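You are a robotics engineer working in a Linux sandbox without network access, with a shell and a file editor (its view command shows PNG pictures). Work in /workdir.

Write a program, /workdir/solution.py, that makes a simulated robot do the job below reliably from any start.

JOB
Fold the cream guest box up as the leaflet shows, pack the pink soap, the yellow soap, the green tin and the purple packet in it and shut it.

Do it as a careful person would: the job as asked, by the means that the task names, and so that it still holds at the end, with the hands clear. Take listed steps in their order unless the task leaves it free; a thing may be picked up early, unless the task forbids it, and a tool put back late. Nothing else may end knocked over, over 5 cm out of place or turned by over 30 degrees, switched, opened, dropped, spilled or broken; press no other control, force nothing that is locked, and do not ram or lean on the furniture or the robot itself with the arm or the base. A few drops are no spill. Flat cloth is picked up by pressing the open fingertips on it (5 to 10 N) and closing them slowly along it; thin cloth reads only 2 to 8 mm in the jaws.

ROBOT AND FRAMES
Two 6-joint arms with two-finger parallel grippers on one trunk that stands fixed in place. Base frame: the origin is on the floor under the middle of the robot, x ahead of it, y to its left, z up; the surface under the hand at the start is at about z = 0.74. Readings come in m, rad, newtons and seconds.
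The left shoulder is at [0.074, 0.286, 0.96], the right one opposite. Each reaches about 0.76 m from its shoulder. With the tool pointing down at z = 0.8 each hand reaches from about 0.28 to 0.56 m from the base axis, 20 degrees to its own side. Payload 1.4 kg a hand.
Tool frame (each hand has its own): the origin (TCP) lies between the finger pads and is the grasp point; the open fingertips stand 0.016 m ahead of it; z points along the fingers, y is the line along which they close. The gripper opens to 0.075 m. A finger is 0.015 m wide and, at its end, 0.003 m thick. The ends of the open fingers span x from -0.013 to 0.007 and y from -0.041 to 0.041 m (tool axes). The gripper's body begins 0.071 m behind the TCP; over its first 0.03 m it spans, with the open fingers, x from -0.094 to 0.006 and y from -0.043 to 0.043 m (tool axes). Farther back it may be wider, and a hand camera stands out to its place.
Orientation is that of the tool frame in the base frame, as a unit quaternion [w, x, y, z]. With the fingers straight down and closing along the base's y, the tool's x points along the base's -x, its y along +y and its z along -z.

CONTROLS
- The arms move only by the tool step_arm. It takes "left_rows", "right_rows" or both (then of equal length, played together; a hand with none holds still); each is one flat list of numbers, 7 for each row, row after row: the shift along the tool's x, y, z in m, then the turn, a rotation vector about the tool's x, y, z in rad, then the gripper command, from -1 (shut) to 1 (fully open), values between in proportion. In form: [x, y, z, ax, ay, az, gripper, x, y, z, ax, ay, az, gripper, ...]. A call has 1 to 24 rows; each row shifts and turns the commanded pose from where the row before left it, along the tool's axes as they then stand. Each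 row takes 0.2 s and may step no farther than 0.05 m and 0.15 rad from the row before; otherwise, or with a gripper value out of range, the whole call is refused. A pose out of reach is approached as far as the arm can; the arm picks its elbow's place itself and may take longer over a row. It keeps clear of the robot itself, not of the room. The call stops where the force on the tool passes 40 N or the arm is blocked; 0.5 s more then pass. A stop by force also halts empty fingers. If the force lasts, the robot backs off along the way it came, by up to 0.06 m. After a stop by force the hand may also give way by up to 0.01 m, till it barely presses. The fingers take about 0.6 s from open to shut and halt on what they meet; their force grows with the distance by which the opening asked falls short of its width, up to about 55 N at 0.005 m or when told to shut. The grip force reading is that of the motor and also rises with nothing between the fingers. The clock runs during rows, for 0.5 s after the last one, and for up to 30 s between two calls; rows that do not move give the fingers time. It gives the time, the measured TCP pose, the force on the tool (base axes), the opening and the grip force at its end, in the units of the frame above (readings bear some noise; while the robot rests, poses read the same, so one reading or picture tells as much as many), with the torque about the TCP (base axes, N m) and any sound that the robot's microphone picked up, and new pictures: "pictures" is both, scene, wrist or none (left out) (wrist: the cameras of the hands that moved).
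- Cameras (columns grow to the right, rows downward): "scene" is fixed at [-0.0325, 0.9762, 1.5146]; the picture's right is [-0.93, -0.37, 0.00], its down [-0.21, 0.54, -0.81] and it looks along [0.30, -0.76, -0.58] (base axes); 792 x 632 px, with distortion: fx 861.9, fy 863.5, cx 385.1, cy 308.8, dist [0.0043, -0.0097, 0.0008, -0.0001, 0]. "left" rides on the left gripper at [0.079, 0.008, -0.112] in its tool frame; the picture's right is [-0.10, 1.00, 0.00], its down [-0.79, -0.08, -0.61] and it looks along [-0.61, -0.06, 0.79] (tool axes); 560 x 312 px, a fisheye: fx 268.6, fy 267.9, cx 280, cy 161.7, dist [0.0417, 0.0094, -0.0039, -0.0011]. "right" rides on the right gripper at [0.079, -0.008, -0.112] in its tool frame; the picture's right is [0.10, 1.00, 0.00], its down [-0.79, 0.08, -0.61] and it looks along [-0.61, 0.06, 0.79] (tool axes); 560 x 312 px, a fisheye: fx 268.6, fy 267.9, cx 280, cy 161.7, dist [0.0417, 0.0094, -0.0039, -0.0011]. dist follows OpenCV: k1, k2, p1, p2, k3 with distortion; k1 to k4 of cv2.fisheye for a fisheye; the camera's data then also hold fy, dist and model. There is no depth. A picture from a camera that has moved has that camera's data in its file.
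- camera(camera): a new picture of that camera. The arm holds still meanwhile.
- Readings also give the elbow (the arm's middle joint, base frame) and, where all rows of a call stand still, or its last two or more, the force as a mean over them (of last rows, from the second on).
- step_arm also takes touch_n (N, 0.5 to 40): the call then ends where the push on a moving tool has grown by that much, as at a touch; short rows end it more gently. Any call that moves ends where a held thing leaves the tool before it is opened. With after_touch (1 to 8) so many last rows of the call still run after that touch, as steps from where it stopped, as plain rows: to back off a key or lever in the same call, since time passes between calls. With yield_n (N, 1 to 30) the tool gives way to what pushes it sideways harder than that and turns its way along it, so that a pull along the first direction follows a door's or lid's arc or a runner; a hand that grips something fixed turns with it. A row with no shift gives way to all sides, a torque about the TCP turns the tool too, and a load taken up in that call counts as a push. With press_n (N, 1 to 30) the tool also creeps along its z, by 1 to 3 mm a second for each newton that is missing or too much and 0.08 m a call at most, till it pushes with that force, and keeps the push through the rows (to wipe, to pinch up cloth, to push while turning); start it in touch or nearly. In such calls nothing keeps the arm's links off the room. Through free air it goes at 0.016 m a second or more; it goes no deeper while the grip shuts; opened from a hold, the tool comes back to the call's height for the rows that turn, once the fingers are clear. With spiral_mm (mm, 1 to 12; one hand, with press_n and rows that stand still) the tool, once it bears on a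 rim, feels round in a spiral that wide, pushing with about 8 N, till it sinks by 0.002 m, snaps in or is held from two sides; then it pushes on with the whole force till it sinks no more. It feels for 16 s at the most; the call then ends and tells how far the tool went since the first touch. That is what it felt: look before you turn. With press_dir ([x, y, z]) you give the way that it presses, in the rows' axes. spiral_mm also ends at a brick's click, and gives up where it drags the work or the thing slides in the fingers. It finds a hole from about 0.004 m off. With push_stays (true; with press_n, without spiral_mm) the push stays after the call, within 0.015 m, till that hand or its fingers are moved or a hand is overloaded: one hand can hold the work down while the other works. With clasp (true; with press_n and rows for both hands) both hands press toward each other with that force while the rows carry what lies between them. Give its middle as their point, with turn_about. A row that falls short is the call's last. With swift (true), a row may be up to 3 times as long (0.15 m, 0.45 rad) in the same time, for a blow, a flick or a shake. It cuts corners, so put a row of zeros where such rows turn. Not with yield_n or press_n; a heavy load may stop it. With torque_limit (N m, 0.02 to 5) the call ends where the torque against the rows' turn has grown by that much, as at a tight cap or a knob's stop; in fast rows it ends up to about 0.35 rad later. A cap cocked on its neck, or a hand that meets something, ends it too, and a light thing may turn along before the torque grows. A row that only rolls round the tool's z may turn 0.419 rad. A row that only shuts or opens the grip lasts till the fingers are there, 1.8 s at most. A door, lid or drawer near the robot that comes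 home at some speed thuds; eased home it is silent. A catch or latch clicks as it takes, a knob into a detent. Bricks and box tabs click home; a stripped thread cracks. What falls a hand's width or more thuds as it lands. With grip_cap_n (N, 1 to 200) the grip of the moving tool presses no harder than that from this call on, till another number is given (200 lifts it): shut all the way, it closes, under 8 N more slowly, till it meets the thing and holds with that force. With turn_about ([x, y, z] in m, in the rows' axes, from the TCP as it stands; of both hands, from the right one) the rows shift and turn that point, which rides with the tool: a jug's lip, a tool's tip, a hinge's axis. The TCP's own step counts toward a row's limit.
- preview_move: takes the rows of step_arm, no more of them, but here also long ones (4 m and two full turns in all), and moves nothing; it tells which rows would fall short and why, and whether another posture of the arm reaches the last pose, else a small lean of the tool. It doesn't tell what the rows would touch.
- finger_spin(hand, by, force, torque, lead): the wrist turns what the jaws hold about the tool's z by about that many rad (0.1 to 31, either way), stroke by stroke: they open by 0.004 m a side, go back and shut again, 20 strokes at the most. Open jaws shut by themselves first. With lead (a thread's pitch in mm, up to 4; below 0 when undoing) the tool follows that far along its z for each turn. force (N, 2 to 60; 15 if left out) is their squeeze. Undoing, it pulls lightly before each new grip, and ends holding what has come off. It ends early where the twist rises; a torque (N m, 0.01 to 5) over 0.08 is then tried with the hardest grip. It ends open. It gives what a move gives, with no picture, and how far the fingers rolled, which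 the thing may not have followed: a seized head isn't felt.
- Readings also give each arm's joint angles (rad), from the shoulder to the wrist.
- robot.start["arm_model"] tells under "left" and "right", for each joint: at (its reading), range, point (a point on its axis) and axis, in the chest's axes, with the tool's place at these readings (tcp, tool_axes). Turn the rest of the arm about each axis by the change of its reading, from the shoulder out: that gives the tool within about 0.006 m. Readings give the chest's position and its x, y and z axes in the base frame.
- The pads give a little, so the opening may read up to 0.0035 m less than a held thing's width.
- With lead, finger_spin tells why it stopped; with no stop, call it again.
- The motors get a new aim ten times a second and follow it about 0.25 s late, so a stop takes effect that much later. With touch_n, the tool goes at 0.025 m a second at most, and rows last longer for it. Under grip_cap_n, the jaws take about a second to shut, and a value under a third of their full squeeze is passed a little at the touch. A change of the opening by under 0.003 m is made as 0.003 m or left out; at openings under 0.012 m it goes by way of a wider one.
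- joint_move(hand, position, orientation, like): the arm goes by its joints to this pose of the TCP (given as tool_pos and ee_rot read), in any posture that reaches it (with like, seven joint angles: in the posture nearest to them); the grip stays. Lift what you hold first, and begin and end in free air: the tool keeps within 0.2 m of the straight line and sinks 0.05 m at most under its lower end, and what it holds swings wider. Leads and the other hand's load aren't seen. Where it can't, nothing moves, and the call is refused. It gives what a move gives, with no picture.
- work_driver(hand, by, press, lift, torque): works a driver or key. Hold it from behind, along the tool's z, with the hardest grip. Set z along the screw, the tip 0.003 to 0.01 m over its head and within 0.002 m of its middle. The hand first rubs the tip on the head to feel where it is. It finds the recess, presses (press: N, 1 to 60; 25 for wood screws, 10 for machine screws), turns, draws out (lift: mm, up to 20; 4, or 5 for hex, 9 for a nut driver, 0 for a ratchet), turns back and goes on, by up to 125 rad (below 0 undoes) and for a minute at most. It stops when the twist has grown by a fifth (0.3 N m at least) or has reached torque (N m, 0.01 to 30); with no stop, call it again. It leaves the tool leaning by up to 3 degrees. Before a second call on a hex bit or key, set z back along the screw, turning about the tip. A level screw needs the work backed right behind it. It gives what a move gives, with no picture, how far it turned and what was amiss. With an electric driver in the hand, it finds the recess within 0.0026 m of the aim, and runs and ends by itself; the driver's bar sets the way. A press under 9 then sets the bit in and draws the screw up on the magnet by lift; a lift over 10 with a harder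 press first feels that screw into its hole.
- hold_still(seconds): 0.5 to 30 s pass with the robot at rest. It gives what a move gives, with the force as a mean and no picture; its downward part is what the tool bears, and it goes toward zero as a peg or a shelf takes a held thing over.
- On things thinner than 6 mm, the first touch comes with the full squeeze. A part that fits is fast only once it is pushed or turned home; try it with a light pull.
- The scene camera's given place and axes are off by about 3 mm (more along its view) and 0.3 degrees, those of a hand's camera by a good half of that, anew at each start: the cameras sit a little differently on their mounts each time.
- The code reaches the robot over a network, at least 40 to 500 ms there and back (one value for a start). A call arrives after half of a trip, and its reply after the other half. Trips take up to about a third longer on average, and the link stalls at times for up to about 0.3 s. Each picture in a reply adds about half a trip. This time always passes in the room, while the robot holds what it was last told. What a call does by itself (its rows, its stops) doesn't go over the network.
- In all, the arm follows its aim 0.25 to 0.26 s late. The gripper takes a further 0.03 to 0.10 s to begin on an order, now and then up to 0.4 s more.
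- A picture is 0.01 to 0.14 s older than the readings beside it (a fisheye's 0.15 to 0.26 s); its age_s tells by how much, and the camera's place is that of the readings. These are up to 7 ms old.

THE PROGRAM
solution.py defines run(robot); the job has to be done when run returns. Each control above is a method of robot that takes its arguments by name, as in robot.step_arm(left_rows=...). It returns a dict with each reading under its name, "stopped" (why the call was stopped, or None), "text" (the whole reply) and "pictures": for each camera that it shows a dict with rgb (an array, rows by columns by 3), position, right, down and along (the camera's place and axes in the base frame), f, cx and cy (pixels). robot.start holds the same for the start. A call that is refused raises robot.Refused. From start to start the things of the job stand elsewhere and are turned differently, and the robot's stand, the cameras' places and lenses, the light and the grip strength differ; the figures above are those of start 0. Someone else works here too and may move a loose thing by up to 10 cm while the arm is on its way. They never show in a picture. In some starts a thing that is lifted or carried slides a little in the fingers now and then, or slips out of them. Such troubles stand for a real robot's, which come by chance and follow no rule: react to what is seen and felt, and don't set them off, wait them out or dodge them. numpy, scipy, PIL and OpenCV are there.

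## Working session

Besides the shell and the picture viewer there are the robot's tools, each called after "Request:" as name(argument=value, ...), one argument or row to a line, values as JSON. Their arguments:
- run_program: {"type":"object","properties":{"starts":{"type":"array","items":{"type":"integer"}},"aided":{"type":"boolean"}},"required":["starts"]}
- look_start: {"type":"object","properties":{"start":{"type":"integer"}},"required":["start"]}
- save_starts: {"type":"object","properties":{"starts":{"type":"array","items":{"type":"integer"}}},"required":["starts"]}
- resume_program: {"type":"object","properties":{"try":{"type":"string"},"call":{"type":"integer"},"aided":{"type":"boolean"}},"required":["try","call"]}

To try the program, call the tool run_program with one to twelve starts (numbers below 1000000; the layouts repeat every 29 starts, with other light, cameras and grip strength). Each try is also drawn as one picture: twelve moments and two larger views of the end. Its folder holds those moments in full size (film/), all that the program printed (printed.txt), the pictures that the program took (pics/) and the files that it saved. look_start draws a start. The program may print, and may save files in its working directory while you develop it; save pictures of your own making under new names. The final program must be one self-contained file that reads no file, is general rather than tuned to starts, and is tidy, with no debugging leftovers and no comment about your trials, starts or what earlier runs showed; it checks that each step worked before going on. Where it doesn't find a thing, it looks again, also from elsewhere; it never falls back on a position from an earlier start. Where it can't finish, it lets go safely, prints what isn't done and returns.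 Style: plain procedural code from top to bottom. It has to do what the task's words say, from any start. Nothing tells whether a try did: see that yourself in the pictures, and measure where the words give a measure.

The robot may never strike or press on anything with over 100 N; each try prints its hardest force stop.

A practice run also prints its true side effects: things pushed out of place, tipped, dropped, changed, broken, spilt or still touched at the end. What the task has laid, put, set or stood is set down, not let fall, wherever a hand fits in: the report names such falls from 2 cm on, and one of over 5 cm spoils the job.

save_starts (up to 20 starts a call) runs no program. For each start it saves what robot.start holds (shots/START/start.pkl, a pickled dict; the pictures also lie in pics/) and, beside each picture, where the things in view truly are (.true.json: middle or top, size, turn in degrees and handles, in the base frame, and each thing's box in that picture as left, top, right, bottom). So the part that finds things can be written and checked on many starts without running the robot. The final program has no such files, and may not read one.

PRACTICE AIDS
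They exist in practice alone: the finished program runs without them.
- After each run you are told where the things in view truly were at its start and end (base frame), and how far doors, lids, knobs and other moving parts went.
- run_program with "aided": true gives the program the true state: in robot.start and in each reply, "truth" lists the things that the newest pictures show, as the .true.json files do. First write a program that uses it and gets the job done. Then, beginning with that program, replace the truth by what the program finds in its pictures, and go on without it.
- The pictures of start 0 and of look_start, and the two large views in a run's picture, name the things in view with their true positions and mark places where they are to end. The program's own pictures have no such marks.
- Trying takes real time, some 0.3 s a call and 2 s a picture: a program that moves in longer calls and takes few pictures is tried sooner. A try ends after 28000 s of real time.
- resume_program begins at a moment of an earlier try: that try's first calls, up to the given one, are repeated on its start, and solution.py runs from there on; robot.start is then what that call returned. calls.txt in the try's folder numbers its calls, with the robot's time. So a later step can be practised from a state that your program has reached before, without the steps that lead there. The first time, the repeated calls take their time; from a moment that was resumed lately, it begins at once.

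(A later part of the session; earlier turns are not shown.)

Request:
run_program(
  starts=[60,63,66,69,70,72,75,77],
  aided=true,
)

```text
start 60: the program ran to its end; ended at 1528 s after 878 calls; force stops 0; side effects: none; picture: runs/064_start60/film.png
truly, at the start (base frame, m): cream guest box middle [0.524, 0.194, 0.741], turned -13.0 degrees; pink soap middle [0.401, -0.181, 0.756], turned -3.0 degrees; cream guest box inside top [0.525, 0.196, 0.743], turned -13.0 degrees; yellow soap middle [0.485, -0.185, 0.756], turned -3.0 degrees; green tin middle [0.404, -0.105, 0.755], turned -3.0 degrees; purple packet middle [0.488, -0.109, 0.756], turned -3.0 degrees; cream guest box left front ear middle [0.402, 0.132, 0.741], turned to -0.0 degrees (shut 90.0, open 0.0); cream guest box left side middle [0.421, 0.217, 0.741], turned to 0.0 degrees (shut 90.0, open 0.0); cream guest box front wall middle [0.506, 0.11, 0.741], turned to -0.0 degrees (shut 90.0, open 0.0); cream guest box left back ear middle [0.44, 0.3, 0.741], turned to 0.0 degrees (shut 90.0, open 0.0); cream guest box wall top middle [0.501, 0.087, 0.741], turned to -0.0 degrees (shut 90.0, open 0.0); cream guest box inner wall middle [0.496, 0.065, 0.741], turned to 0.0 degrees (shut 90.0, open 0.0); cherry wood tray middle [0.445, -0.145, 0.746], turned -3.0 degrees; cream guest box back wall middle [0.543, 0.278, 0.741], turned to -0.0 degrees (shut 90.0, open 0.0); cream guest box left lid wing middle [0.467, 0.38, 0.741], turned to 0.0 degrees (shut 90.0, open 0.0); cream guest box right front ear middle [0.609, 0.086, 0.741], turned to -0.0 degrees (shut 90.0, open 0.0)
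truly, at the end (base frame, m): cream guest box middle [0.37, 0.299, 0.741], turned -23.0 degrees; pink soap middle [0.333, 0.326, 0.754], turned 12.0 degrees; cream guest box inside top [0.371, 0.3, 0.743], turned -23.0 degrees; yellow soap middle [0.321, 0.225, 0.762], turned 9.0 degrees; green tin middle [0.395, -0.126, 0.755], turned -11.0 degrees; purple packet middle [0.488, -0.109, 0.756], turned -3.0 degrees; cream guest box left lid wing middle [0.344, 0.443, 0.828], turned to 97.9 degrees (shut 90.0, open 0.0); cream guest box lid flap middle [0.434, 0.451, 0.881], turned to 51.1 degrees (shut 90.0, open 0.0); cream guest box lid middle [0.421, 0.421, 0.817], turned to 9.8 degrees (shut 90.0, open 0.0); cream guest box left back ear middle [0.335, 0.383, 0.761], turned to 86.9 degrees (shut 90.0, open 0.0); cream guest box left side middle [0.29, 0.332, 0.761], turned to 88.4 degrees (shut 90.0, open 0.0); cream guest box back wall middle [0.401, 0.373, 0.755], turned to 43.0 degrees (shut 90.0, open 0.0); cream guest box right lid wing middle [0.493, 0.38, 0.828], turned to 90.6 degrees (shut 90.0, open 0.0); cream guest box left front ear middle [0.287, 0.265, 0.762], turned to 89.5 degrees (shut 90.0, open 0.0); cream guest box wall top middle [0.345, 0.24, 0.781], turned to 82.2 degrees (shut 90.0, open 0.0); cream guest box right back ear middle [0.455, 0.333, 0.761], turned to 87.2 degrees (shut 90.0, open 0.0)
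truly, parts that move: cream guest box left front ear turns from 90 (shut) to 0 (open) degrees: -0 at the start, -24.9 to 146.8 on the way, 89.5 at the end; cream guest box left side turns from 90 (shut) to 0 (open) degrees: 0 at the start, 0 to 146.8 on the way, 88.4 at the end; cream guest box front wall turns from 90 (shut) to 0 (open) degrees: -0 at the start, -0.9 to 90.7 on the way, 89.3 at the end; cream guest box left back ear turns from 90 (shut) to 0 (open) degrees: 0 at the start, -25.4 to 146.3 on the way, 86.9 at the end; cream guest box wall top turns from 90 (shut) to 0 (open) degrees: -0 at the start, -0.1 to 98.5 on the way, 82.2 at the end; cream guest box inner wall turns from 90 (shut) to 0 (open) degrees: 0 at the start, -2 to 108.7 on the way, 96.7 at the end; cream guest box back wall turns from 90 (shut) to 0 (open) degrees: -0 at the start, -0.2 to 90.7 on the way, 43 at the end; cream guest box left lid wing turns from 90 (shut) to 0 (open) degrees: 0 at the start, -9.8 to 167.4 on the way, 97.9 at the end

start 63: the program ran to its end; ended at 840 s after 466 calls; force stops 1, the hardest at 59 N; side effects: none; picture: runs/064_start63/film.png
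truly, at the start (base frame, m): cream guest box middle [0.485, 0.198, 0.741], turned -7.0 degrees; pink soap middle [0.438, -0.264, 0.756], turned 48.0 degrees; cream guest box inside top [0.485, 0.199, 0.743], turned -7.0 degrees; yellow soap middle [0.494, -0.202, 0.756], turned 48.0 degrees; green tin middle [0.381, -0.213, 0.755], turned 48.0 degrees; purple packet middle [0.438, -0.151, 0.756], turned 48.0 degrees; cream guest box left front ear middle [0.368, 0.124, 0.741], turned to -0.0 degrees (shut 90.0, open 0.0); cream guest box left side middle [0.379, 0.211, 0.741], turned to 0.0 degrees (shut 90.0, open 0.0); cream guest box inner wall middle [0.468, 0.067, 0.741], turned to 0.0 degrees (shut 90.0, open 0.0); cream guest box wall top middle [0.471, 0.089, 0.741], turned to -0.0 degrees (shut 90.0, open 0.0); cream guest box front wall middle [0.474, 0.112, 0.741], turned to -0.0 degrees (shut 90.0, open 0.0); cream guest box left back ear middle [0.39, 0.296, 0.741], turned to 0.0 degrees (shut 90.0, open 0.0); cherry wood tray middle [0.438, -0.208, 0.746], turned 48.0 degrees; cream guest box right front ear middle [0.579, 0.098, 0.741], turned to -0.0 degrees (shut 90.0, open 0.0); cream guest box back wall middle [0.495, 0.283, 0.741], turned to -0.0 degrees (shut 90.0, open 0.0); cream guest box right side middle [0.59, 0.184, 0.741], turned to 0.0 degrees (shut 90.0, open 0.0)
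truly, at the end (base frame, m): cream guest box middle [0.36, 0.164, 0.742], turned 0.0 degrees; pink soap middle [0.438, -0.264, 0.756], turned 48.0 degrees; cream guest box inside top [0.36, 0.166, 0.743], turned 0.0 degrees; yellow soap middle [0.494, -0.202, 0.756], turned 48.0 degrees; green tin middle [0.381, -0.213, 0.755], turned 48.0 degrees; purple packet middle [0.438, -0.151, 0.756], turned 48.0 degrees; cream guest box lid flap middle [0.358, 0.408, 0.741], turned to 0.0 degrees (shut 90.0, open 0.0); cream guest box left lid wing middle [0.263, 0.333, 0.742], turned to 0.1 degrees (shut 90.0, open 0.0); cream guest box lid middle [0.359, 0.332, 0.742], turned to 0.0 degrees (shut 90.0, open 0.0); cherry wood tray middle [0.438, -0.208, 0.746], turned 48.0 degrees; cream guest box left back ear middle [0.294, 0.228, 0.763], turned to 86.5 degrees (shut 90.0, open 0.0); cream guest box right lid wing middle [0.455, 0.335, 0.742], turned to 0.3 degrees (shut 90.0, open 0.0); cream guest box back wall middle [0.36, 0.251, 0.742], turned to -0.0 degrees (shut 90.0, open 0.0); cream guest box right back ear middle [0.425, 0.229, 0.762], turned to 86.8 degrees (shut 90.0, open 0.0); cream guest box left side middle [0.272, 0.164, 0.761], turned to 84.1 degrees (shut 90.0, open 0.0); cream guest box inner wall middle [0.361, 0.063, 0.783], turned to 20.0 degrees (shut 90.0, open 0.0)
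truly, parts that move: cream guest box left front ear turns from 90 (shut) to 0 (open) degrees: -0 at the start, -10.7 to 146.7 on the way, 86.7 at the end; cream guest box left side turns from 90 (shut) to 0 (open) degrees: 0 at the start, 0 to 141.3 on the way, 84.1 at the end; cream guest box inner wall turns from 90 (shut) to 0 (open) degrees: 0 at the start, -2 to 110.9 on the way, 20 at the end; cream guest box wall top turns from 90 (shut) to 0 (open) degrees: -0 at the start, -0.4 to 98.7 on the way, 52.4 at the end; cream guest box front wall turns from 90 (shut) to 0 (open) degrees: -0 at the start, -0.7 to 90.7 on the way, 24 at the end; cream guest box left back ear turns from 90 (shut) to 0 (open) degrees: 0 at the start, -11 to 147.1 on the way, 86.5 at the end; cream guest box right front ear turns from 90 (shut) to 0 (open) degrees: -0 at the start, -23 to 146.8 on the way, 87.4 at the end; cream guest box back wall turns from 90 (shut) to 0 (open) degrees: -0 at the start, -0.2 to 0.5 on the way, -0 at the end

start 66: the program ran to its end; ended at 330 s after 189 calls; force stops 0; side effects: none; picture: runs/064_start66/film.png
truly, at the start (base frame, m): cream guest box middle [0.444, 0.159, 0.741], turned -32.0 degrees; pink soap middle [0.426, -0.166, 0.756], turned 71.0 degrees; cream guest box inside top [0.444, 0.161, 0.743], turned -32.0 degrees; yellow soap middle [0.453, -0.087, 0.756], turned 71.0 degrees; green tin middle [0.354, -0.142, 0.755], turned 71.0 degrees; purple packet middle [0.381, -0.062, 0.756], turned 71.0 degrees; cherry wood tray middle [0.404, -0.114, 0.746], turned 71.0 degrees; cream guest box inner wall middle [0.375, 0.047, 0.741], turned to 0.0 degrees (shut 90.0, open 0.0); cream guest box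 left front ear middle [0.308, 0.14, 0.741], turned to -0.0 degrees (shut 90.0, open 0.0); cream guest box wall top middle [0.387, 0.066, 0.741], turned to -0.0 degrees (shut 90.0, open 0.0); cream guest box front wall middle [0.399, 0.086, 0.741], turned to -0.0 degrees (shut 90.0, open 0.0); cream guest box right front ear middle [0.488, 0.03, 0.741], turned to -0.0 degrees (shut 90.0, open 0.0); cream guest box left side middle [0.353, 0.215, 0.741], turned to 0.0 degrees (shut 90.0, open 0.0); cream guest box left back ear middle [0.398, 0.288, 0.741], turned to 0.0 degrees (shut 90.0, open 0.0); cream guest box right side middle [0.534, 0.104, 0.741], turned to 0.0 degrees (shut 90.0, open 0.0); cream guest box back wall middle [0.489, 0.233, 0.741], turned to -0.0 degrees (shut 90.0, open 0.0)
truly, at the end (base frame, m): cream guest box middle [0.512, 0.149, 0.742], turned -27.0 degrees; pink soap middle [0.426, -0.166, 0.756], turned 71.0 degrees; cream guest box inside top [0.513, 0.151, 0.743], turned -27.0 degrees; yellow soap middle [0.453, -0.087, 0.756], turned 71.0 degrees; green tin middle [0.354, -0.142, 0.755], turned 71.0 degrees; purple packet middle [0.381, -0.062, 0.756], turned 71.0 degrees; cherry wood tray middle [0.404, -0.114, 0.746], turned 71.0 degrees; cream guest box left back ear middle [0.462, 0.27, 0.756], turned to -0.0 degrees (shut 90.0, open 0.0); cream guest box left lid wing middle [0.502, 0.344, 0.742], turned to 0.1 degrees (shut 90.0, open 0.0); cream guest box left side middle [0.423, 0.193, 0.757], turned to 50.7 degrees (shut 90.0, open 0.0); cream guest box inner wall middle [0.453, 0.031, 0.742], turned to 0.0 degrees (shut 90.0, open 0.0); cream guest box lid middle [0.587, 0.299, 0.742], turned to 0.0 degrees (shut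 90.0, open 0.0); cream guest box left front ear middle [0.384, 0.115, 0.757], turned to -0.0 degrees (shut 90.0, open 0.0); cream guest box back wall middle [0.551, 0.226, 0.742], turned to -0.0 degrees (shut 90.0, open 0.0); cream guest box lid flap middle [0.621, 0.367, 0.742], turned to -0.0 degrees (shut 90.0, open 0.0); cream guest box wall top middle [0.463, 0.051, 0.742], turned to -0.0 degrees (shut 90.0, open 0.0)
truly, parts that move: cream guest box inner wall turns from 90 (shut) to 0 (open) degrees: 0 at the start, 0 to 0 on the way, 0 at the end; cream guest box left front ear turns from 90 (shut) to 0 (open) degrees: -0 at the start, -0 to -0 on the way, -0 at the end; cream guest box wall top turns from 90 (shut) to 0 (open) degrees: -0 at the start, -0 to -0 on the way, -0 at the end; cream guest box front wall turns from 90 (shut) to 0 (open) degrees: -0 at the start, -0 to 0.2 on the way, 0.2 at the end; cream guest box right front ear turns from 90 (shut) to 0 (open) degrees: -0 at the start, -0 to -0 on the way, 0 at the end; cream guest box left side turns from 90 (shut) to 0 (open) degrees: 0 at the start, 0 to 100.4 on the way, 50.7 at the end; cream guest box left back ear turns from 90 (shut) to 0 (open) degrees: 0 at the start, 0 to 0 on the way, -0 at the end; cream guest box right side turns from 90 (shut) to 0 (open) degrees: 0 at the start, 0 to 0.7 on the way, 0.7 at the end

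start 69: the program ran to its end; ended at 315 s after 195 calls; force stops 0; side effects: none; picture: runs/064_start69/film.png
truly, at the start (base frame, m): cream guest box middle [0.55, 0.217, 0.741], turned 44.0 degrees; pink soap middle [0.386, -0.159, 0.756], turned -6.0 degrees; cream guest box inside top [0.549, 0.219, 0.743], turned 44.0 degrees; yellow soap middle [0.47, -0.167, 0.756], turned -6.0 degrees; green tin middle [0.394, -0.083, 0.755], turned -6.0 degrees; purple packet middle [0.477, -0.091, 0.756], turned -6.0 degrees; cream guest box left back ear middle [0.415, 0.206, 0.741], turned to 0.0 degrees (shut 90.0, open 0.0); cream guest box left lid wing middle [0.363, 0.273, 0.741], turned to 0.0 degrees (shut 90.0, open 0.0); cream guest box left side middle [0.474, 0.144, 0.741], turned to 0.0 degrees (shut 90.0, open 0.0); muddy handkerchief middle [0.147, -0.582, 0.761], its own corners [[0.267, -0.502, 0.761], [0.074, -0.462, 0.761], [0.033, -0.657, 0.761], [0.226, -0.697, 0.761]], 100% lying open; cream guest box back wall middle [0.491, 0.28, 0.741], turned to -0.0 degrees (shut 90.0, open 0.0); cream guest box lid middle [0.435, 0.338, 0.741], turned to 0.0 degrees (shut 90.0, open 0.0); cream guest box left front ear middle [0.534, 0.081, 0.741], turned to -0.0 degrees (shut 90.0, open 0.0); cream guest box lid flap middle [0.382, 0.394, 0.741], turned to 0.0 degrees (shut 90.0, open 0.0); cream guest box front wall middle [0.61, 0.155, 0.741], turned to -0.0 degrees (shut 90.0, open 0.0); cream guest box wall top middle [0.626, 0.138, 0.741], turned to -0.0 degrees (shut 90.0, open 0.0)
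truly, at the end (base frame, m): cream guest box middle [0.545, 0.274, 0.742], turned 47.0 degrees; pink soap middle [0.386, -0.159, 0.756], turned -6.0 degrees; cream guest box inside top [0.543, 0.275, 0.743], turned 47.0 degrees; yellow soap middle [0.47, -0.167, 0.756], turned -6.0 degrees; green tin middle [0.394, -0.083, 0.755], turned -6.0 degrees; purple packet middle [0.477, -0.091, 0.756], turned -6.0 degrees; cream guest box lid flap middle [0.366, 0.441, 0.742], turned to 0.0 degrees (shut 90.0, open 0.0); cream guest box left lid wing middle [0.355, 0.32, 0.742], turned to 0.2 degrees (shut 90.0, open 0.0); cream guest box lid middle [0.422, 0.389, 0.742], turned to 0.0 degrees (shut 90.0, open 0.0); cherry wood tray middle [0.432, -0.125, 0.746], turned -6.0 degrees; cream guest box right lid wing middle [0.486, 0.461, 0.742], turned to 0.1 degrees (shut 90.0, open 0.0); cream guest box left back ear middle [0.41, 0.256, 0.747], turned to -0.0 degrees (shut 90.0, open 0.0); cream guest box back wall middle [0.482, 0.333, 0.742], turned to -0.0 degrees (shut 90.0, open 0.0); cream guest box right back ear middle [0.554, 0.41, 0.742], turned to 0.1 degrees (shut 90.0, open 0.0); cream guest box left side middle [0.472, 0.197, 0.747], turned to 15.1 degrees (shut 90.0, open 0.0); cream guest box right side middle [0.617, 0.352, 0.742], turned to 1.0 degrees (shut 90.0, open 0.0)
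truly, parts that move: cream guest box left back ear turns from 90 (shut) to 0 (open) degrees: 0 at the start, 0 to 0 on the way, -0 at the end; cream guest box left lid wing turns from 90 (shut) to 0 (open) degrees: 0 at the start, 0 to 0.2 on the way, 0.2 at the end; cream guest box left side turns from 90 (shut) to 0 (open) degrees: 0 at the start, 0 to 41.5 on the way, 15.1 at the end; cream guest box back wall turns from 90 (shut) to 0 (open) degrees: -0 at the start, -0.3 to 0.1 on the way, -0 at the end; cream guest box lid turns from 90 (shut) to 0 (open) degrees: 0 at the start, -0.1 to 0.1 on the way, 0 at the end; cream guest box left front ear turns from 90 (shut) to 0 (open) degrees: -0 at the start, -0.2 to -0 on the way, -0.2 at the end; cream guest box lid flap turns from 90 (shut) to 0 (open) degrees: 0 at the start, 0 to 0 on the way, 0 at the end; cream guest box front wall turns from 90 (shut) to 0 (open) degrees: -0 at the start, -0 to 0.4 on the way, 0 at the end

start 70: the program ran to its end; ended at 1017 s after 560 calls; force stops 0; side effects: none; picture: runs/064_start70/film.png
truly, at the start (base frame, m): cream guest box middle [0.382, 0.158, 0.741], turned 165.0 degrees; pink soap middle [0.391, -0.279, 0.756], turned 34.0 degrees; cream guest box inside top [0.382, 0.157, 0.743], turned 165.0 degrees; yellow soap middle [0.461, -0.232, 0.756], turned 34.0 degrees; green tin middle [0.349, -0.216, 0.755], turned 34.0 degrees; purple packet middle [0.419, -0.169, 0.756], turned 34.0 degrees; cherry wood tray middle [0.405, -0.224, 0.746], turned 34.0 degrees; cream guest box right back ear middle [0.258, 0.102, 0.741], turned to 0.0 degrees (shut 90.0, open 0.0); cream guest box right lid wing middle [0.246, 0.018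, 0.741], turned to 0.0 degrees (shut 90.0, open 0.0); cream guest box lid flap middle [0.32, -0.078, 0.741], turned to 0.0 degrees (shut 90.0, open 0.0); cream guest box back wall middle [0.36, 0.075, 0.741], turned to -0.0 degrees (shut 90.0, open 0.0); cream guest box lid middle [0.34, -0.004, 0.741], turned to 0.0 degrees (shut 90.0, open 0.0); cream guest box right side middle [0.279, 0.185, 0.741], turned to 0.0 degrees (shut 90.0, open 0.0); cream guest box left lid wing middle [0.432, -0.03, 0.741], turned to 0.0 degrees (shut 90.0, open 0.0); cream guest box left back ear middle [0.463, 0.049, 0.741], turned to 0.0 degrees (shut 90.0, open 0.0); cream guest box right front ear middle [0.302, 0.27, 0.741], turned to -0.0 degrees (shut 90.0, open 0.0)
truly, at the end (base frame, m): cream guest box middle [0.441, 0.113, 0.742], turned -30.0 degrees; pink soap middle [0.391, -0.279, 0.756], turned 34.0 degrees; cream guest box inside top [0.442, 0.114, 0.743], turned -30.0 degrees; yellow soap middle [0.461, -0.232, 0.756], turned 34.0 degrees; green tin middle [0.349, -0.216, 0.755], turned 34.0 degrees; purple packet middle [0.419, -0.169, 0.756], turned 34.0 degrees; cherry wood tray middle [0.405, -0.224, 0.746], turned 34.0 degrees; cream guest box left lid wing middle [0.448, 0.304, 0.755], turned to 64.8 degrees (shut 90.0, open 0.0); cream guest box left back ear middle [0.416, 0.201, 0.761], turned to 87.3 degrees (shut 90.0, open 0.0); cream guest box left side middle [0.365, 0.156, 0.761], turned to 88.4 degrees (shut 90.0, open 0.0); cream guest box lid middle [0.524, 0.258, 0.742], turned to -0.0 degrees (shut 90.0, open 0.0); cream guest box lid flap middle [0.562, 0.325, 0.742], turned to 0.5 degrees (shut 90.0, open 0.0); cream guest box back wall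 middle [0.484, 0.188, 0.742], turned to 0.0 degrees (shut 90.0, open 0.0); cream guest box wall top middle [0.409, 0.058, 0.781], turned to 82.1 degrees (shut 90.0, open 0.0); cream guest box front wall middle [0.408, 0.055, 0.761], turned to 89.3 degrees (shut 90.0, open 0.0); cream guest box right back ear middle [0.529, 0.137, 0.761], turned to 86.4 degrees (shut 90.0, open 0.0)
truly, parts that move: cream guest box right back ear turns from 90 (shut) to 0 (open) degrees: 0 at the start, -26 to 146.2 on the way, 86.4 at the end; cream guest box right lid wing turns from 90 (shut) to 0 (open) degrees: 0 at the start, 0 to 1 on the way, 1 at the end; cream guest box lid flap turns from 90 (shut) to 0 (open) degrees: 0 at the start, 0 to 0.6 on the way, 0.5 at the end; cream guest box back wall turns from 90 (shut) to 0 (open) degrees: -0 at the start, -0.4 to 1.1 on the way, 0 at the end; cream guest box lid turns from 90 (shut) to 0 (open) degrees: 0 at the start, -0.9 to 0.3 on the way, -0 at the end; cream guest box right side turns from 90 (shut) to 0 (open) degrees: 0 at the start, 0 to 146.9 on the way, 89 at the end; cream guest box left lid wing turns from 90 (shut) to 0 (open) degrees: 0 at the start, 0 to 120.4 on the way, 64.8 at the end; cream guest box left back ear turns from 90 (shut) to 0 (open) degrees: 0 at the start, -13.7 to 147.2 on the way, 87.3 at the end

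start 72: the program ran to its end; ended at 835 s after 487 calls; force stops 0; side effects: none; picture: runs/064_start72/film.png
truly, at the start (base frame, m): cream guest box middle [0.366, 0.147, 0.741], turned 31.0 degrees; pink soap middle [0.307, -0.222, 0.756], turned 52.0 degrees; cream guest box inside top [0.365, 0.148, 0.743], turned 31.0 degrees; yellow soap middle [0.359, -0.156, 0.756], turned 52.0 degrees; green tin middle [0.248, -0.175, 0.755], turned 52.0 degrees; purple packet middle [0.3, -0.109, 0.756], turned 52.0 degrees; cream guest box left side middle [0.275, 0.092, 0.741], turned to 0.0 degrees (shut 90.0, open 0.0); cream guest box left front ear middle [0.321, 0.017, 0.741], turned to -0.0 degrees (shut 90.0, open 0.0); cream guest box left back ear middle [0.231, 0.165, 0.741], turned to 0.0 degrees (shut 90.0, open 0.0); cream guest box front wall middle [0.411, 0.073, 0.741], turned to -0.0 degrees (shut 90.0, open 0.0); cream guest box back wall middle [0.322, 0.221, 0.741], turned to -0.0 degrees (shut 90.0, open 0.0); cream guest box wall top middle [0.423, 0.053, 0.741], turned to -0.0 degrees (shut 90.0, open 0.0); cream guest box inner wall middle [0.434, 0.034, 0.741], turned to 0.0 degrees (shut 90.0, open 0.0); cream guest box right side middle [0.457, 0.202, 0.741], turned to 0.0 degrees (shut 90.0, open 0.0); cherry wood tray middle [0.303, -0.166, 0.746], turned 52.0 degrees; cream guest box left lid wing middle [0.196, 0.242, 0.741], turned to 0.0 degrees (shut 90.0, open 0.0)
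truly, at the end (base frame, m): cream guest box middle [0.369, 0.14, 0.742], turned -1.0 degrees; pink soap middle [0.307, -0.222, 0.756], turned 52.0 degrees; cream guest box inside top [0.369, 0.142, 0.743], turned -1.0 degrees; yellow soap middle [0.359, -0.156, 0.756], turned 52.0 degrees; green tin middle [0.248, -0.175, 0.755], turned 52.0 degrees; purple packet middle [0.3, -0.109, 0.756], turned 52.0 degrees; cream guest box right lid wing middle [0.468, 0.309, 0.745], turned to 15.9 degrees (shut 90.0, open 0.0); cream guest box lid middle [0.372, 0.308, 0.742], turned to -0.0 degrees (shut 90.0, open 0.0); cream guest box right back ear middle [0.435, 0.204, 0.761], turned to 86.6 degrees (shut 90.0, open 0.0); cream guest box lid flap middle [0.373, 0.384, 0.742], turned to 0.2 degrees (shut 90.0, open 0.0); cream guest box back wall middle [0.371, 0.227, 0.742], turned to 0.0 degrees (shut 90.0, open 0.0); cream guest box right side middle [0.456, 0.139, 0.761], turned to 88.3 degrees (shut 90.0, open 0.0); cream guest box left lid wing middle [0.291, 0.311, 0.756], turned to 96.1 degrees (shut 90.0, open 0.0); cream guest box left back ear middle [0.305, 0.206, 0.761], turned to 87.3 degrees (shut 90.0, open 0.0); cherry wood tray middle [0.303, -0.166, 0.746], turned 52.0 degrees; cream guest box wall top middle [0.368, 0.077, 0.781], turned to 81.1 degrees (shut 90.0, open 0.0)
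truly, parts that move: cream guest box left side turns from 90 (shut) to 0 (open) degrees: 0 at the start, 0 to 143.9 on the way, 88.3 at the end; cream guest box left front ear turns from 90 (shut) to 0 (open) degrees: -0 at the start, -17.4 to 146.5 on the way, 89.5 at the end; cream guest box left back ear turns from 90 (shut) to 0 (open) degrees: 0 at the start, -17.8 to 146.9 on the way, 87.3 at the end; cream guest box front wall turns from 90 (shut) to 0 (open) degrees: -0 at the start, -1.9 to 90.4 on the way, 89.3 at the end; cream guest box back wall turns from 90 (shut) to 0 (open) degrees: -0 at the start, -0.2 to 1 on the way, 0 at the end; cream guest box wall top turns from 90 (shut) to 0 (open) degrees: -0 at the start, -0.1 to 97.7 on the way, 81.1 at the end; cream guest box inner wall turns from 90 (shut) to 0 (open) degrees: 0 at the start, -2.9 to 103.5 on the way, 97.7 at the end; cream guest box right side turns from 90 (shut) to 0 (open) degrees: 0 at the start, 0 to 148 on the way, 88.3 at the end

start 75: the program ran to its end; ended at 358 s after 212 calls; force stops 0; side effects: none; picture: runs/064_start75/film.png
truly, at the start (base frame, m): cream guest box middle [0.329, 0.206, 0.741], turned -15.0 degrees; pink soap middle [0.459, -0.147, 0.756], turned 139.0 degrees; cream guest box inside top [0.33, 0.208, 0.743], turned -15.0 degrees; yellow soap middle [0.395, -0.092, 0.756], turned 139.0 degrees; green tin middle [0.409, -0.204, 0.755], turned 139.0 degrees; purple packet middle [0.345, -0.15, 0.756], turned 139.0 degrees; cream guest box front wall middle [0.308, 0.123, 0.741], turned to -0.0 degrees (shut 90.0, open 0.0); cream guest box wall top middle [0.302, 0.101, 0.741], turned to -0.0 degrees (shut 90.0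, open 0.0); cream guest box inner wall middle [0.296, 0.079, 0.741], turned to 0.0 degrees (shut 90.0, open 0.0); cream guest box left front ear middle [0.205, 0.148, 0.741], turned to -0.0 degrees (shut 90.0, open 0.0); cherry wood tray middle [0.402, -0.148, 0.746], turned 139.0 degrees; cream guest box right front ear middle [0.41, 0.095, 0.741], turned to -0.0 degrees (shut 90.0, open 0.0); cream guest box left side middle [0.227, 0.233, 0.741], turned to 0.0 degrees (shut 90.0, open 0.0); cream guest box right side middle [0.432, 0.18, 0.741], turned to 0.0 degrees (shut 90.0, open 0.0); cream guest box back wall middle [0.351, 0.29, 0.741], turned to -0.0 degrees (shut 90.0, open 0.0); cream guest box left back ear middle [0.248, 0.316, 0.741], turned to 0.0 degrees (shut 90.0, open 0.0)
truly, at the end (base frame, m): cream guest box middle [0.329, 0.206, 0.741], turned -15.0 degrees; pink soap middle [0.459, -0.147, 0.756], turned 139.0 degrees; cream guest box inside top [0.33, 0.208, 0.743], turned -15.0 degrees; yellow soap middle [0.395, -0.092, 0.756], turned 139.0 degrees; green tin middle [0.409, -0.204, 0.755], turned 139.0 degrees; purple packet middle [0.345, -0.15, 0.756], turned 139.0 degrees; cream guest box left lid wing middle [0.279, 0.395, 0.741], turned to 0.0 degrees (shut 90.0, open 0.0); cream guest box lid middle [0.371, 0.368, 0.741], turned to 0.0 degrees (shut 90.0, open 0.0); cream guest box lid flap middle [0.391, 0.442, 0.741], turned to 0.0 degrees (shut 90.0, open 0.0); cream guest box left back ear middle [0.248, 0.316, 0.741], turned to 0.0 degrees (shut 90.0, open 0.0); cream guest box back wall middle [0.351, 0.29, 0.741], turned to -0.0 degrees (shut 90.0, open 0.0); cherry wood tray middle [0.402, -0.148, 0.746], turned 139.0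 degrees; cream guest box right lid wing middle [0.465, 0.347, 0.741], turned to 0.0 degrees (shut 90.0, open 0.0); cream guest box left side middle [0.227, 0.233, 0.741], turned to 0.0 degrees (shut 90.0, open 0.0); cream guest box right back ear middle [0.453, 0.262, 0.741], turned to 0.0 degrees (shut 90.0, open 0.0); cream guest box right side middle [0.432, 0.18, 0.741], turned to 0.0 degrees (shut 90.0, open 0.0)
truly, parts that move: cream guest box front wall turns from 90 (shut) to 0 (open) degrees: -0 at the start, -0 to -0 on the way, -0 at the end; cream guest box wall top turns from 90 (shut) to 0 (open) degrees: -0 at the start, -0 to -0 on the way, -0 at the end; cream guest box inner wall turns from 90 (shut) to 0 (open) degrees: 0 at the start, 0 to 0 on the way, 0 at the end; cream guest box left front ear turns from 90 (shut) to 0 (open) degrees: -0 at the start, -0 to -0 on the way, -0 at the end; cream guest box right front ear turns from 90 (shut) to 0 (open) degrees: -0 at the start, -0 to -0 on the way, -0 at the end; cream guest box left side turns from 90 (shut) to 0 (open) degrees: 0 at the start, 0 to 0 on the way, 0 at the end; cream guest box right side turns from 90 (shut) to 0 (open) degrees: 0 at the start, 0 to 0 on the way, 0 at the end; cream guest box back wall turns from 90 (shut) to 0 (open) degrees: -0 at the start, -0 to -0 on the way, -0 at the end

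start 77: the program ran to its end; ended at 695 s after 377 calls; force stops 1, the hardest at 40 N; side effects: none; picture: runs/064_start77/film.png
truly, at the start (base frame, m): cream guest box middle [0.505, 0.178, 0.741], turned -4.0 degrees; pink soap middle [0.417, -0.152, 0.756], turned 69.0 degrees; cream guest box inside top [0.505, 0.179, 0.743], turned -4.0 degrees; yellow soap middle [0.446, -0.073, 0.756], turned 69.0 degrees; green tin middle [0.346, -0.125, 0.755], turned 69.0 degrees; purple packet middle [0.375, -0.046, 0.756], turned 69.0 degrees; cream guest box left front ear middle [0.393, 0.098, 0.741], turned to -0.0 degrees (shut 90.0, open 0.0); cherry wood tray middle [0.396, -0.099, 0.746], turned 69.0 degrees; cream guest box left side middle [0.399, 0.185, 0.741], turned to 0.0 degrees (shut 90.0, open 0.0); cream guest box left back ear middle [0.405, 0.27, 0.741], turned to 0.0 degrees (shut 90.0, open 0.0); cream guest box front wall middle [0.499, 0.091, 0.741], turned to -0.0 degrees (shut 90.0, open 0.0); cream guest box wall top middle [0.497, 0.069, 0.741], turned to -0.0 degrees (shut 90.0, open 0.0); cream guest box inner wall middle [0.495, 0.046, 0.741], turned to 0.0 degrees (shut 90.0, open 0.0); cream guest box back wall middle [0.511, 0.264, 0.741], turned to -0.0 degrees (shut 90.0, open 0.0); cream guest box left lid wing middle [0.421, 0.354, 0.741], turned to 0.0 degrees (shut 90.0, open 0.0); cream guest box right front ear middle [0.604, 0.083, 0.741], turned to -0.0 degrees (shut 90.0, open 0.0)
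truly, at the end (base frame, m): cream guest box middle [0.376, 0.303, 0.742], turned 0.0 degrees; pink soap middle [0.417, -0.152, 0.756], turned 69.0 degrees; cream guest box inside top [0.376, 0.305, 0.743], turned 0.0 degrees; yellow soap middle [0.446, -0.073, 0.756], turned 69.0 degrees; green tin middle [0.346, -0.125, 0.755], turned 69.0 degrees; purple packet middle [0.375, -0.046, 0.756], turned 69.0 degrees; cream guest box left back ear middle [0.31, 0.368, 0.763], turned to 86.9 degrees (shut 90.0, open 0.0); cream guest box left lid wing middle [0.279, 0.473, 0.742], turned to 0.1 degrees (shut 90.0, open 0.0); cream guest box lid middle [0.376, 0.471, 0.742], turned to -0.0 degrees (shut 90.0, open 0.0); cream guest box back wall middle [0.376, 0.39, 0.742], turned to -0.1 degrees (shut 90.0, open 0.0); cream guest box left side middle [0.288, 0.304, 0.761], turned to 86.0 degrees (shut 90.0, open 0.0); cream guest box right back ear middle [0.441, 0.368, 0.762], turned to 86.8 degrees (shut 90.0, open 0.0); cream guest box lid flap middle [0.376, 0.547, 0.742], turned to -0.0 degrees (shut 90.0, open 0.0); cream guest box left front ear middle [0.312, 0.239, 0.763], turned to 86.9 degrees (shut 90.0, open 0.0); cherry wood tray middle [0.396, -0.099, 0.746], turned 69.0 degrees; cream guest box right lid wing middle [0.472, 0.473, 0.742], turned to 0.3 degrees (shut 90.0, open 0.0)
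truly, parts that move: cream guest box left front ear turns from 90 (shut) to 0 (open) degrees: -0 at the start, -17.5 to 146.6 on the way, 86.9 at the end; cream guest box left side turns from 90 (shut) to 0 (open) degrees: 0 at the start, 0 to 144 on the way, 86 at the end; cream guest box left back ear turns from 90 (shut) to 0 (open) degrees: 0 at the start, -17.9 to 146.6 on the way, 86.9 at the end; cream guest box front wall turns from 90 (shut) to 0 (open) degrees: -0 at the start, -0.6 to 57.1 on the way, 18.4 at the end; cream guest box wall top turns from 90 (shut) to 0 (open) degrees: -0 at the start, -0.2 to 114.6 on the way, 60.6 at the end; cream guest box inner wall turns from 90 (shut) to 0 (open) degrees: 0 at the start, -2.6 to 14.6 on the way, 1.4 at the end; cream guest box back wall turns from 90 (shut) to 0 (open) degrees: -0 at the start, -1.1 to 3.7 on the way, -0.1 at the end; cream guest box left lid wing turns from 90 (shut) to 0 (open) degrees: 0 at the start, 0 to 0.1 on the way, 0.1 at the end
```

```bash
cd /workdir; for s in 60 63 66 69 70 72 75 77; do echo == $s; grep -E 'PRINT|ERR|MARK|PLAN|SURVEY' runs/064_start$s/log.txt | cut -c1-170; done
```

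```text
== 60
52 SURVEY 288 728
52 PLAN 527,200,-12 -> 420,230,-12 left side -90 work 375,145,0
86 PLAN 453,221,-11 -> 420,230,-11 left side -90 work 375,145,0
113 PLAN 429,230,-10 -> 429,270,-10 left side -90 work 375,145,0
144 PLAN 429,264,-11 -> 429,264,-11 left side -90 work 375,145,0
204 MARK fold_sides_and_ears call 121
354 PRINT turn_up was stopped: the right side is not between the fingers
367 PRINT turn_up was stopped: the right side is not between the fingers
380 PRINT turn_up was stopped: the right side is not between the fingers
628 MARK fold_front call 343
751 MARK fold_lid call 415
794 PRINT turn_up was stopped: the left lid wing is not between the fingers
808 PRINT turn_up was stopped: the left lid wing is not between the fingers
1091 MARK pack_things call 615
1149 PRINT pack was stopped: out of reach
1180 PRINT pack was stopped: out of reach
1208 PRINT pack was stopped: out of reach
1237 PRINT pack was stopped: out of reach
1264 PRINT pack was stopped: out of reach
1291 PRINT pack was stopped: out of reach
1343 PRINT pack was stopped: out of reach
1374 PRINT pack was stopped: out of reach
1385 PRINT pack was stopped: out of reach
1397 PRINT pack was stopped: out of reach
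1409 PRINT pack was stopped: out of reach
1420 PRINT pack was stopped: out of reach
1445 PRINT pack was stopped: out of reach
1459 PRINT pack was stopped: out of reach
1474 PRINT pack was stopped: out of reach
1488 PRINT pack was stopped: out of reach
1502 PRINT pack was stopped: out of reach
1517 PRINT pack was stopped: out of reach
1521 PRINT not done: packing it, shutting it (the green tin could not be packed)
== 63
52 SURVEY 280 796
52 PLAN 485,197,-7 -> 420,170,-7 left side -90 work 370,145,0
73 PLAN 426,173,-6 -> 426,173,-6 left side -90 work 370,145,0
137 MARK fold_sides_and_ears call 90
504 MARK fold_front call 277
659 PRINT lock_front was stopped: the double wall did not close
704 PRINT lock_front was stopped: stopped in row 8 (right hand): the force on the tool passed its limit at 59 N (the readings are from after the stop); the commanded pose
827 PRINT not done: folding the box, packing it, shutting it (the tabs of the front wall did not lock)
== 66
58 SURVEY 240 748
58 PLAN 443,154,-32 -> 420,190,-32 left side -90 work 370,175,0
81 PLAN 426,183,-32 -> 426,183,-32 left side -90 work 370,175,0
152 MARK fold_sides_and_ears call 90
190 PRINT turn_up was stopped: the left side is not between the fingers
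207 PRINT turn_up was stopped: the left side is not between the fingers
246 PRINT turn_up was stopped: the left side is not between the fingers
283 PRINT turn_up was stopped: the left side is not between the fingers
300 PRINT turn_up was stopped: the left side is not between the fingers
323 PRINT not done: folding the box, packing it, shutting it (the left side did not come up)
== 69
55 SURVEY 284 740
55 PLAN 540,220,44 -> 390,170,44 left side -90 work 375,150,0
76 PLAN 430,184,44 -> 430,184,44 left side -90 work 375,150,0
147 MARK fold_sides_and_ears call 92
239 PRINT turn_up was stopped: the left side is not between the fingers
256 PRINT turn_up was stopped: the left side is not between the fingers
272 PRINT turn_up was stopped: the left side is not between the fingers
306 PRINT turn_up was stopped: the left side is not between the fingers
309 PRINT not done: folding the box, packing it, shutting it (the left side did not come up)
== 70
52 SURVEY 188 636
52 PLAN 383,156,165 -> 405,190,165 right side -90 work 370,145,0
71 PLAN 400,184,166 -> 400,184,166 right side -90 work 370,145,0
135 MARK fold_sides_and_ears call 90
318 PRINT turn_up was stopped: the left side is not between the fingers
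331 PRINT turn_up was stopped: the left side is not between the fingers
578 MARK fold_front call 323
711 MARK fold_lid call 403
1003 PRINT not done: folding the box, packing it, shutting it (the left lid wing does not stay upright)
== 72
57 SURVEY 150 588
57 PLAN 368,149,31 -> 368,149,31 left side -90 work 370,145,0
120 MARK fold_sides_and_ears call 78
485 MARK fold_front call 272
606 MARK fold_lid call 339
724 PRINT turn_up was stopped: the right lid wing is not between the fingers
738 PRINT turn_up was stopped: the right lid wing is not between the fingers
752 PRINT turn_up was stopped: the right lid wing is not between the fingers
766 PRINT turn_up was stopped: the right lid wing is not between the fingers
781 PRINT turn_up was stopped: the right lid wing is not between the fingers
795 PRINT turn_up was stopped: the right lid wing is not between the fingers
809 PRINT turn_up was stopped: the right lid wing is not between the fingers
824 PRINT turn_up was stopped: the right lid wing is not between the fingers
826 PRINT not done: folding the box, packing it, shutting it (the right lid wing did not come up)
826 PRINT the left hand could not be taken aside: out of reach
== 75
136 SURVEY 150 480
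136 PLAN 331,205,-14 -> 331,205,-14 right side -90 work 350,195,0
348 PRINT not done: folding the box, packing it, shutting it (the hands could not be calibrated on the flat box)
== 77
52 SURVEY 292 696
52 PLAN 506,175,-4 -> 435,210,-4 left side -90 work 380,195,0
73 PLAN 447,204,-3 -> 447,204,-3 left side -90 work 380,195,0
137 MARK fold_sides_and_ears call 89
186 PRINT slide_by_side was stopped: the left side is not between the fingers
516 MARK fold_front call 288
566 PRINT raise_front was stopped: stopped in row 6 (left hand): the force on the tool passed its limit at 40 N (the readings are from after the stop); the commanded pose
657 PRINT lock_front was stopped: the inner wall did not go down
679 PRINT raise_front was stopped: out of reach
683 PRINT not done: folding the box, packing it, shutting it (stopped in row 4 (left hand): the arm was blocked (hand on something outside); the commanded pose is now the
```

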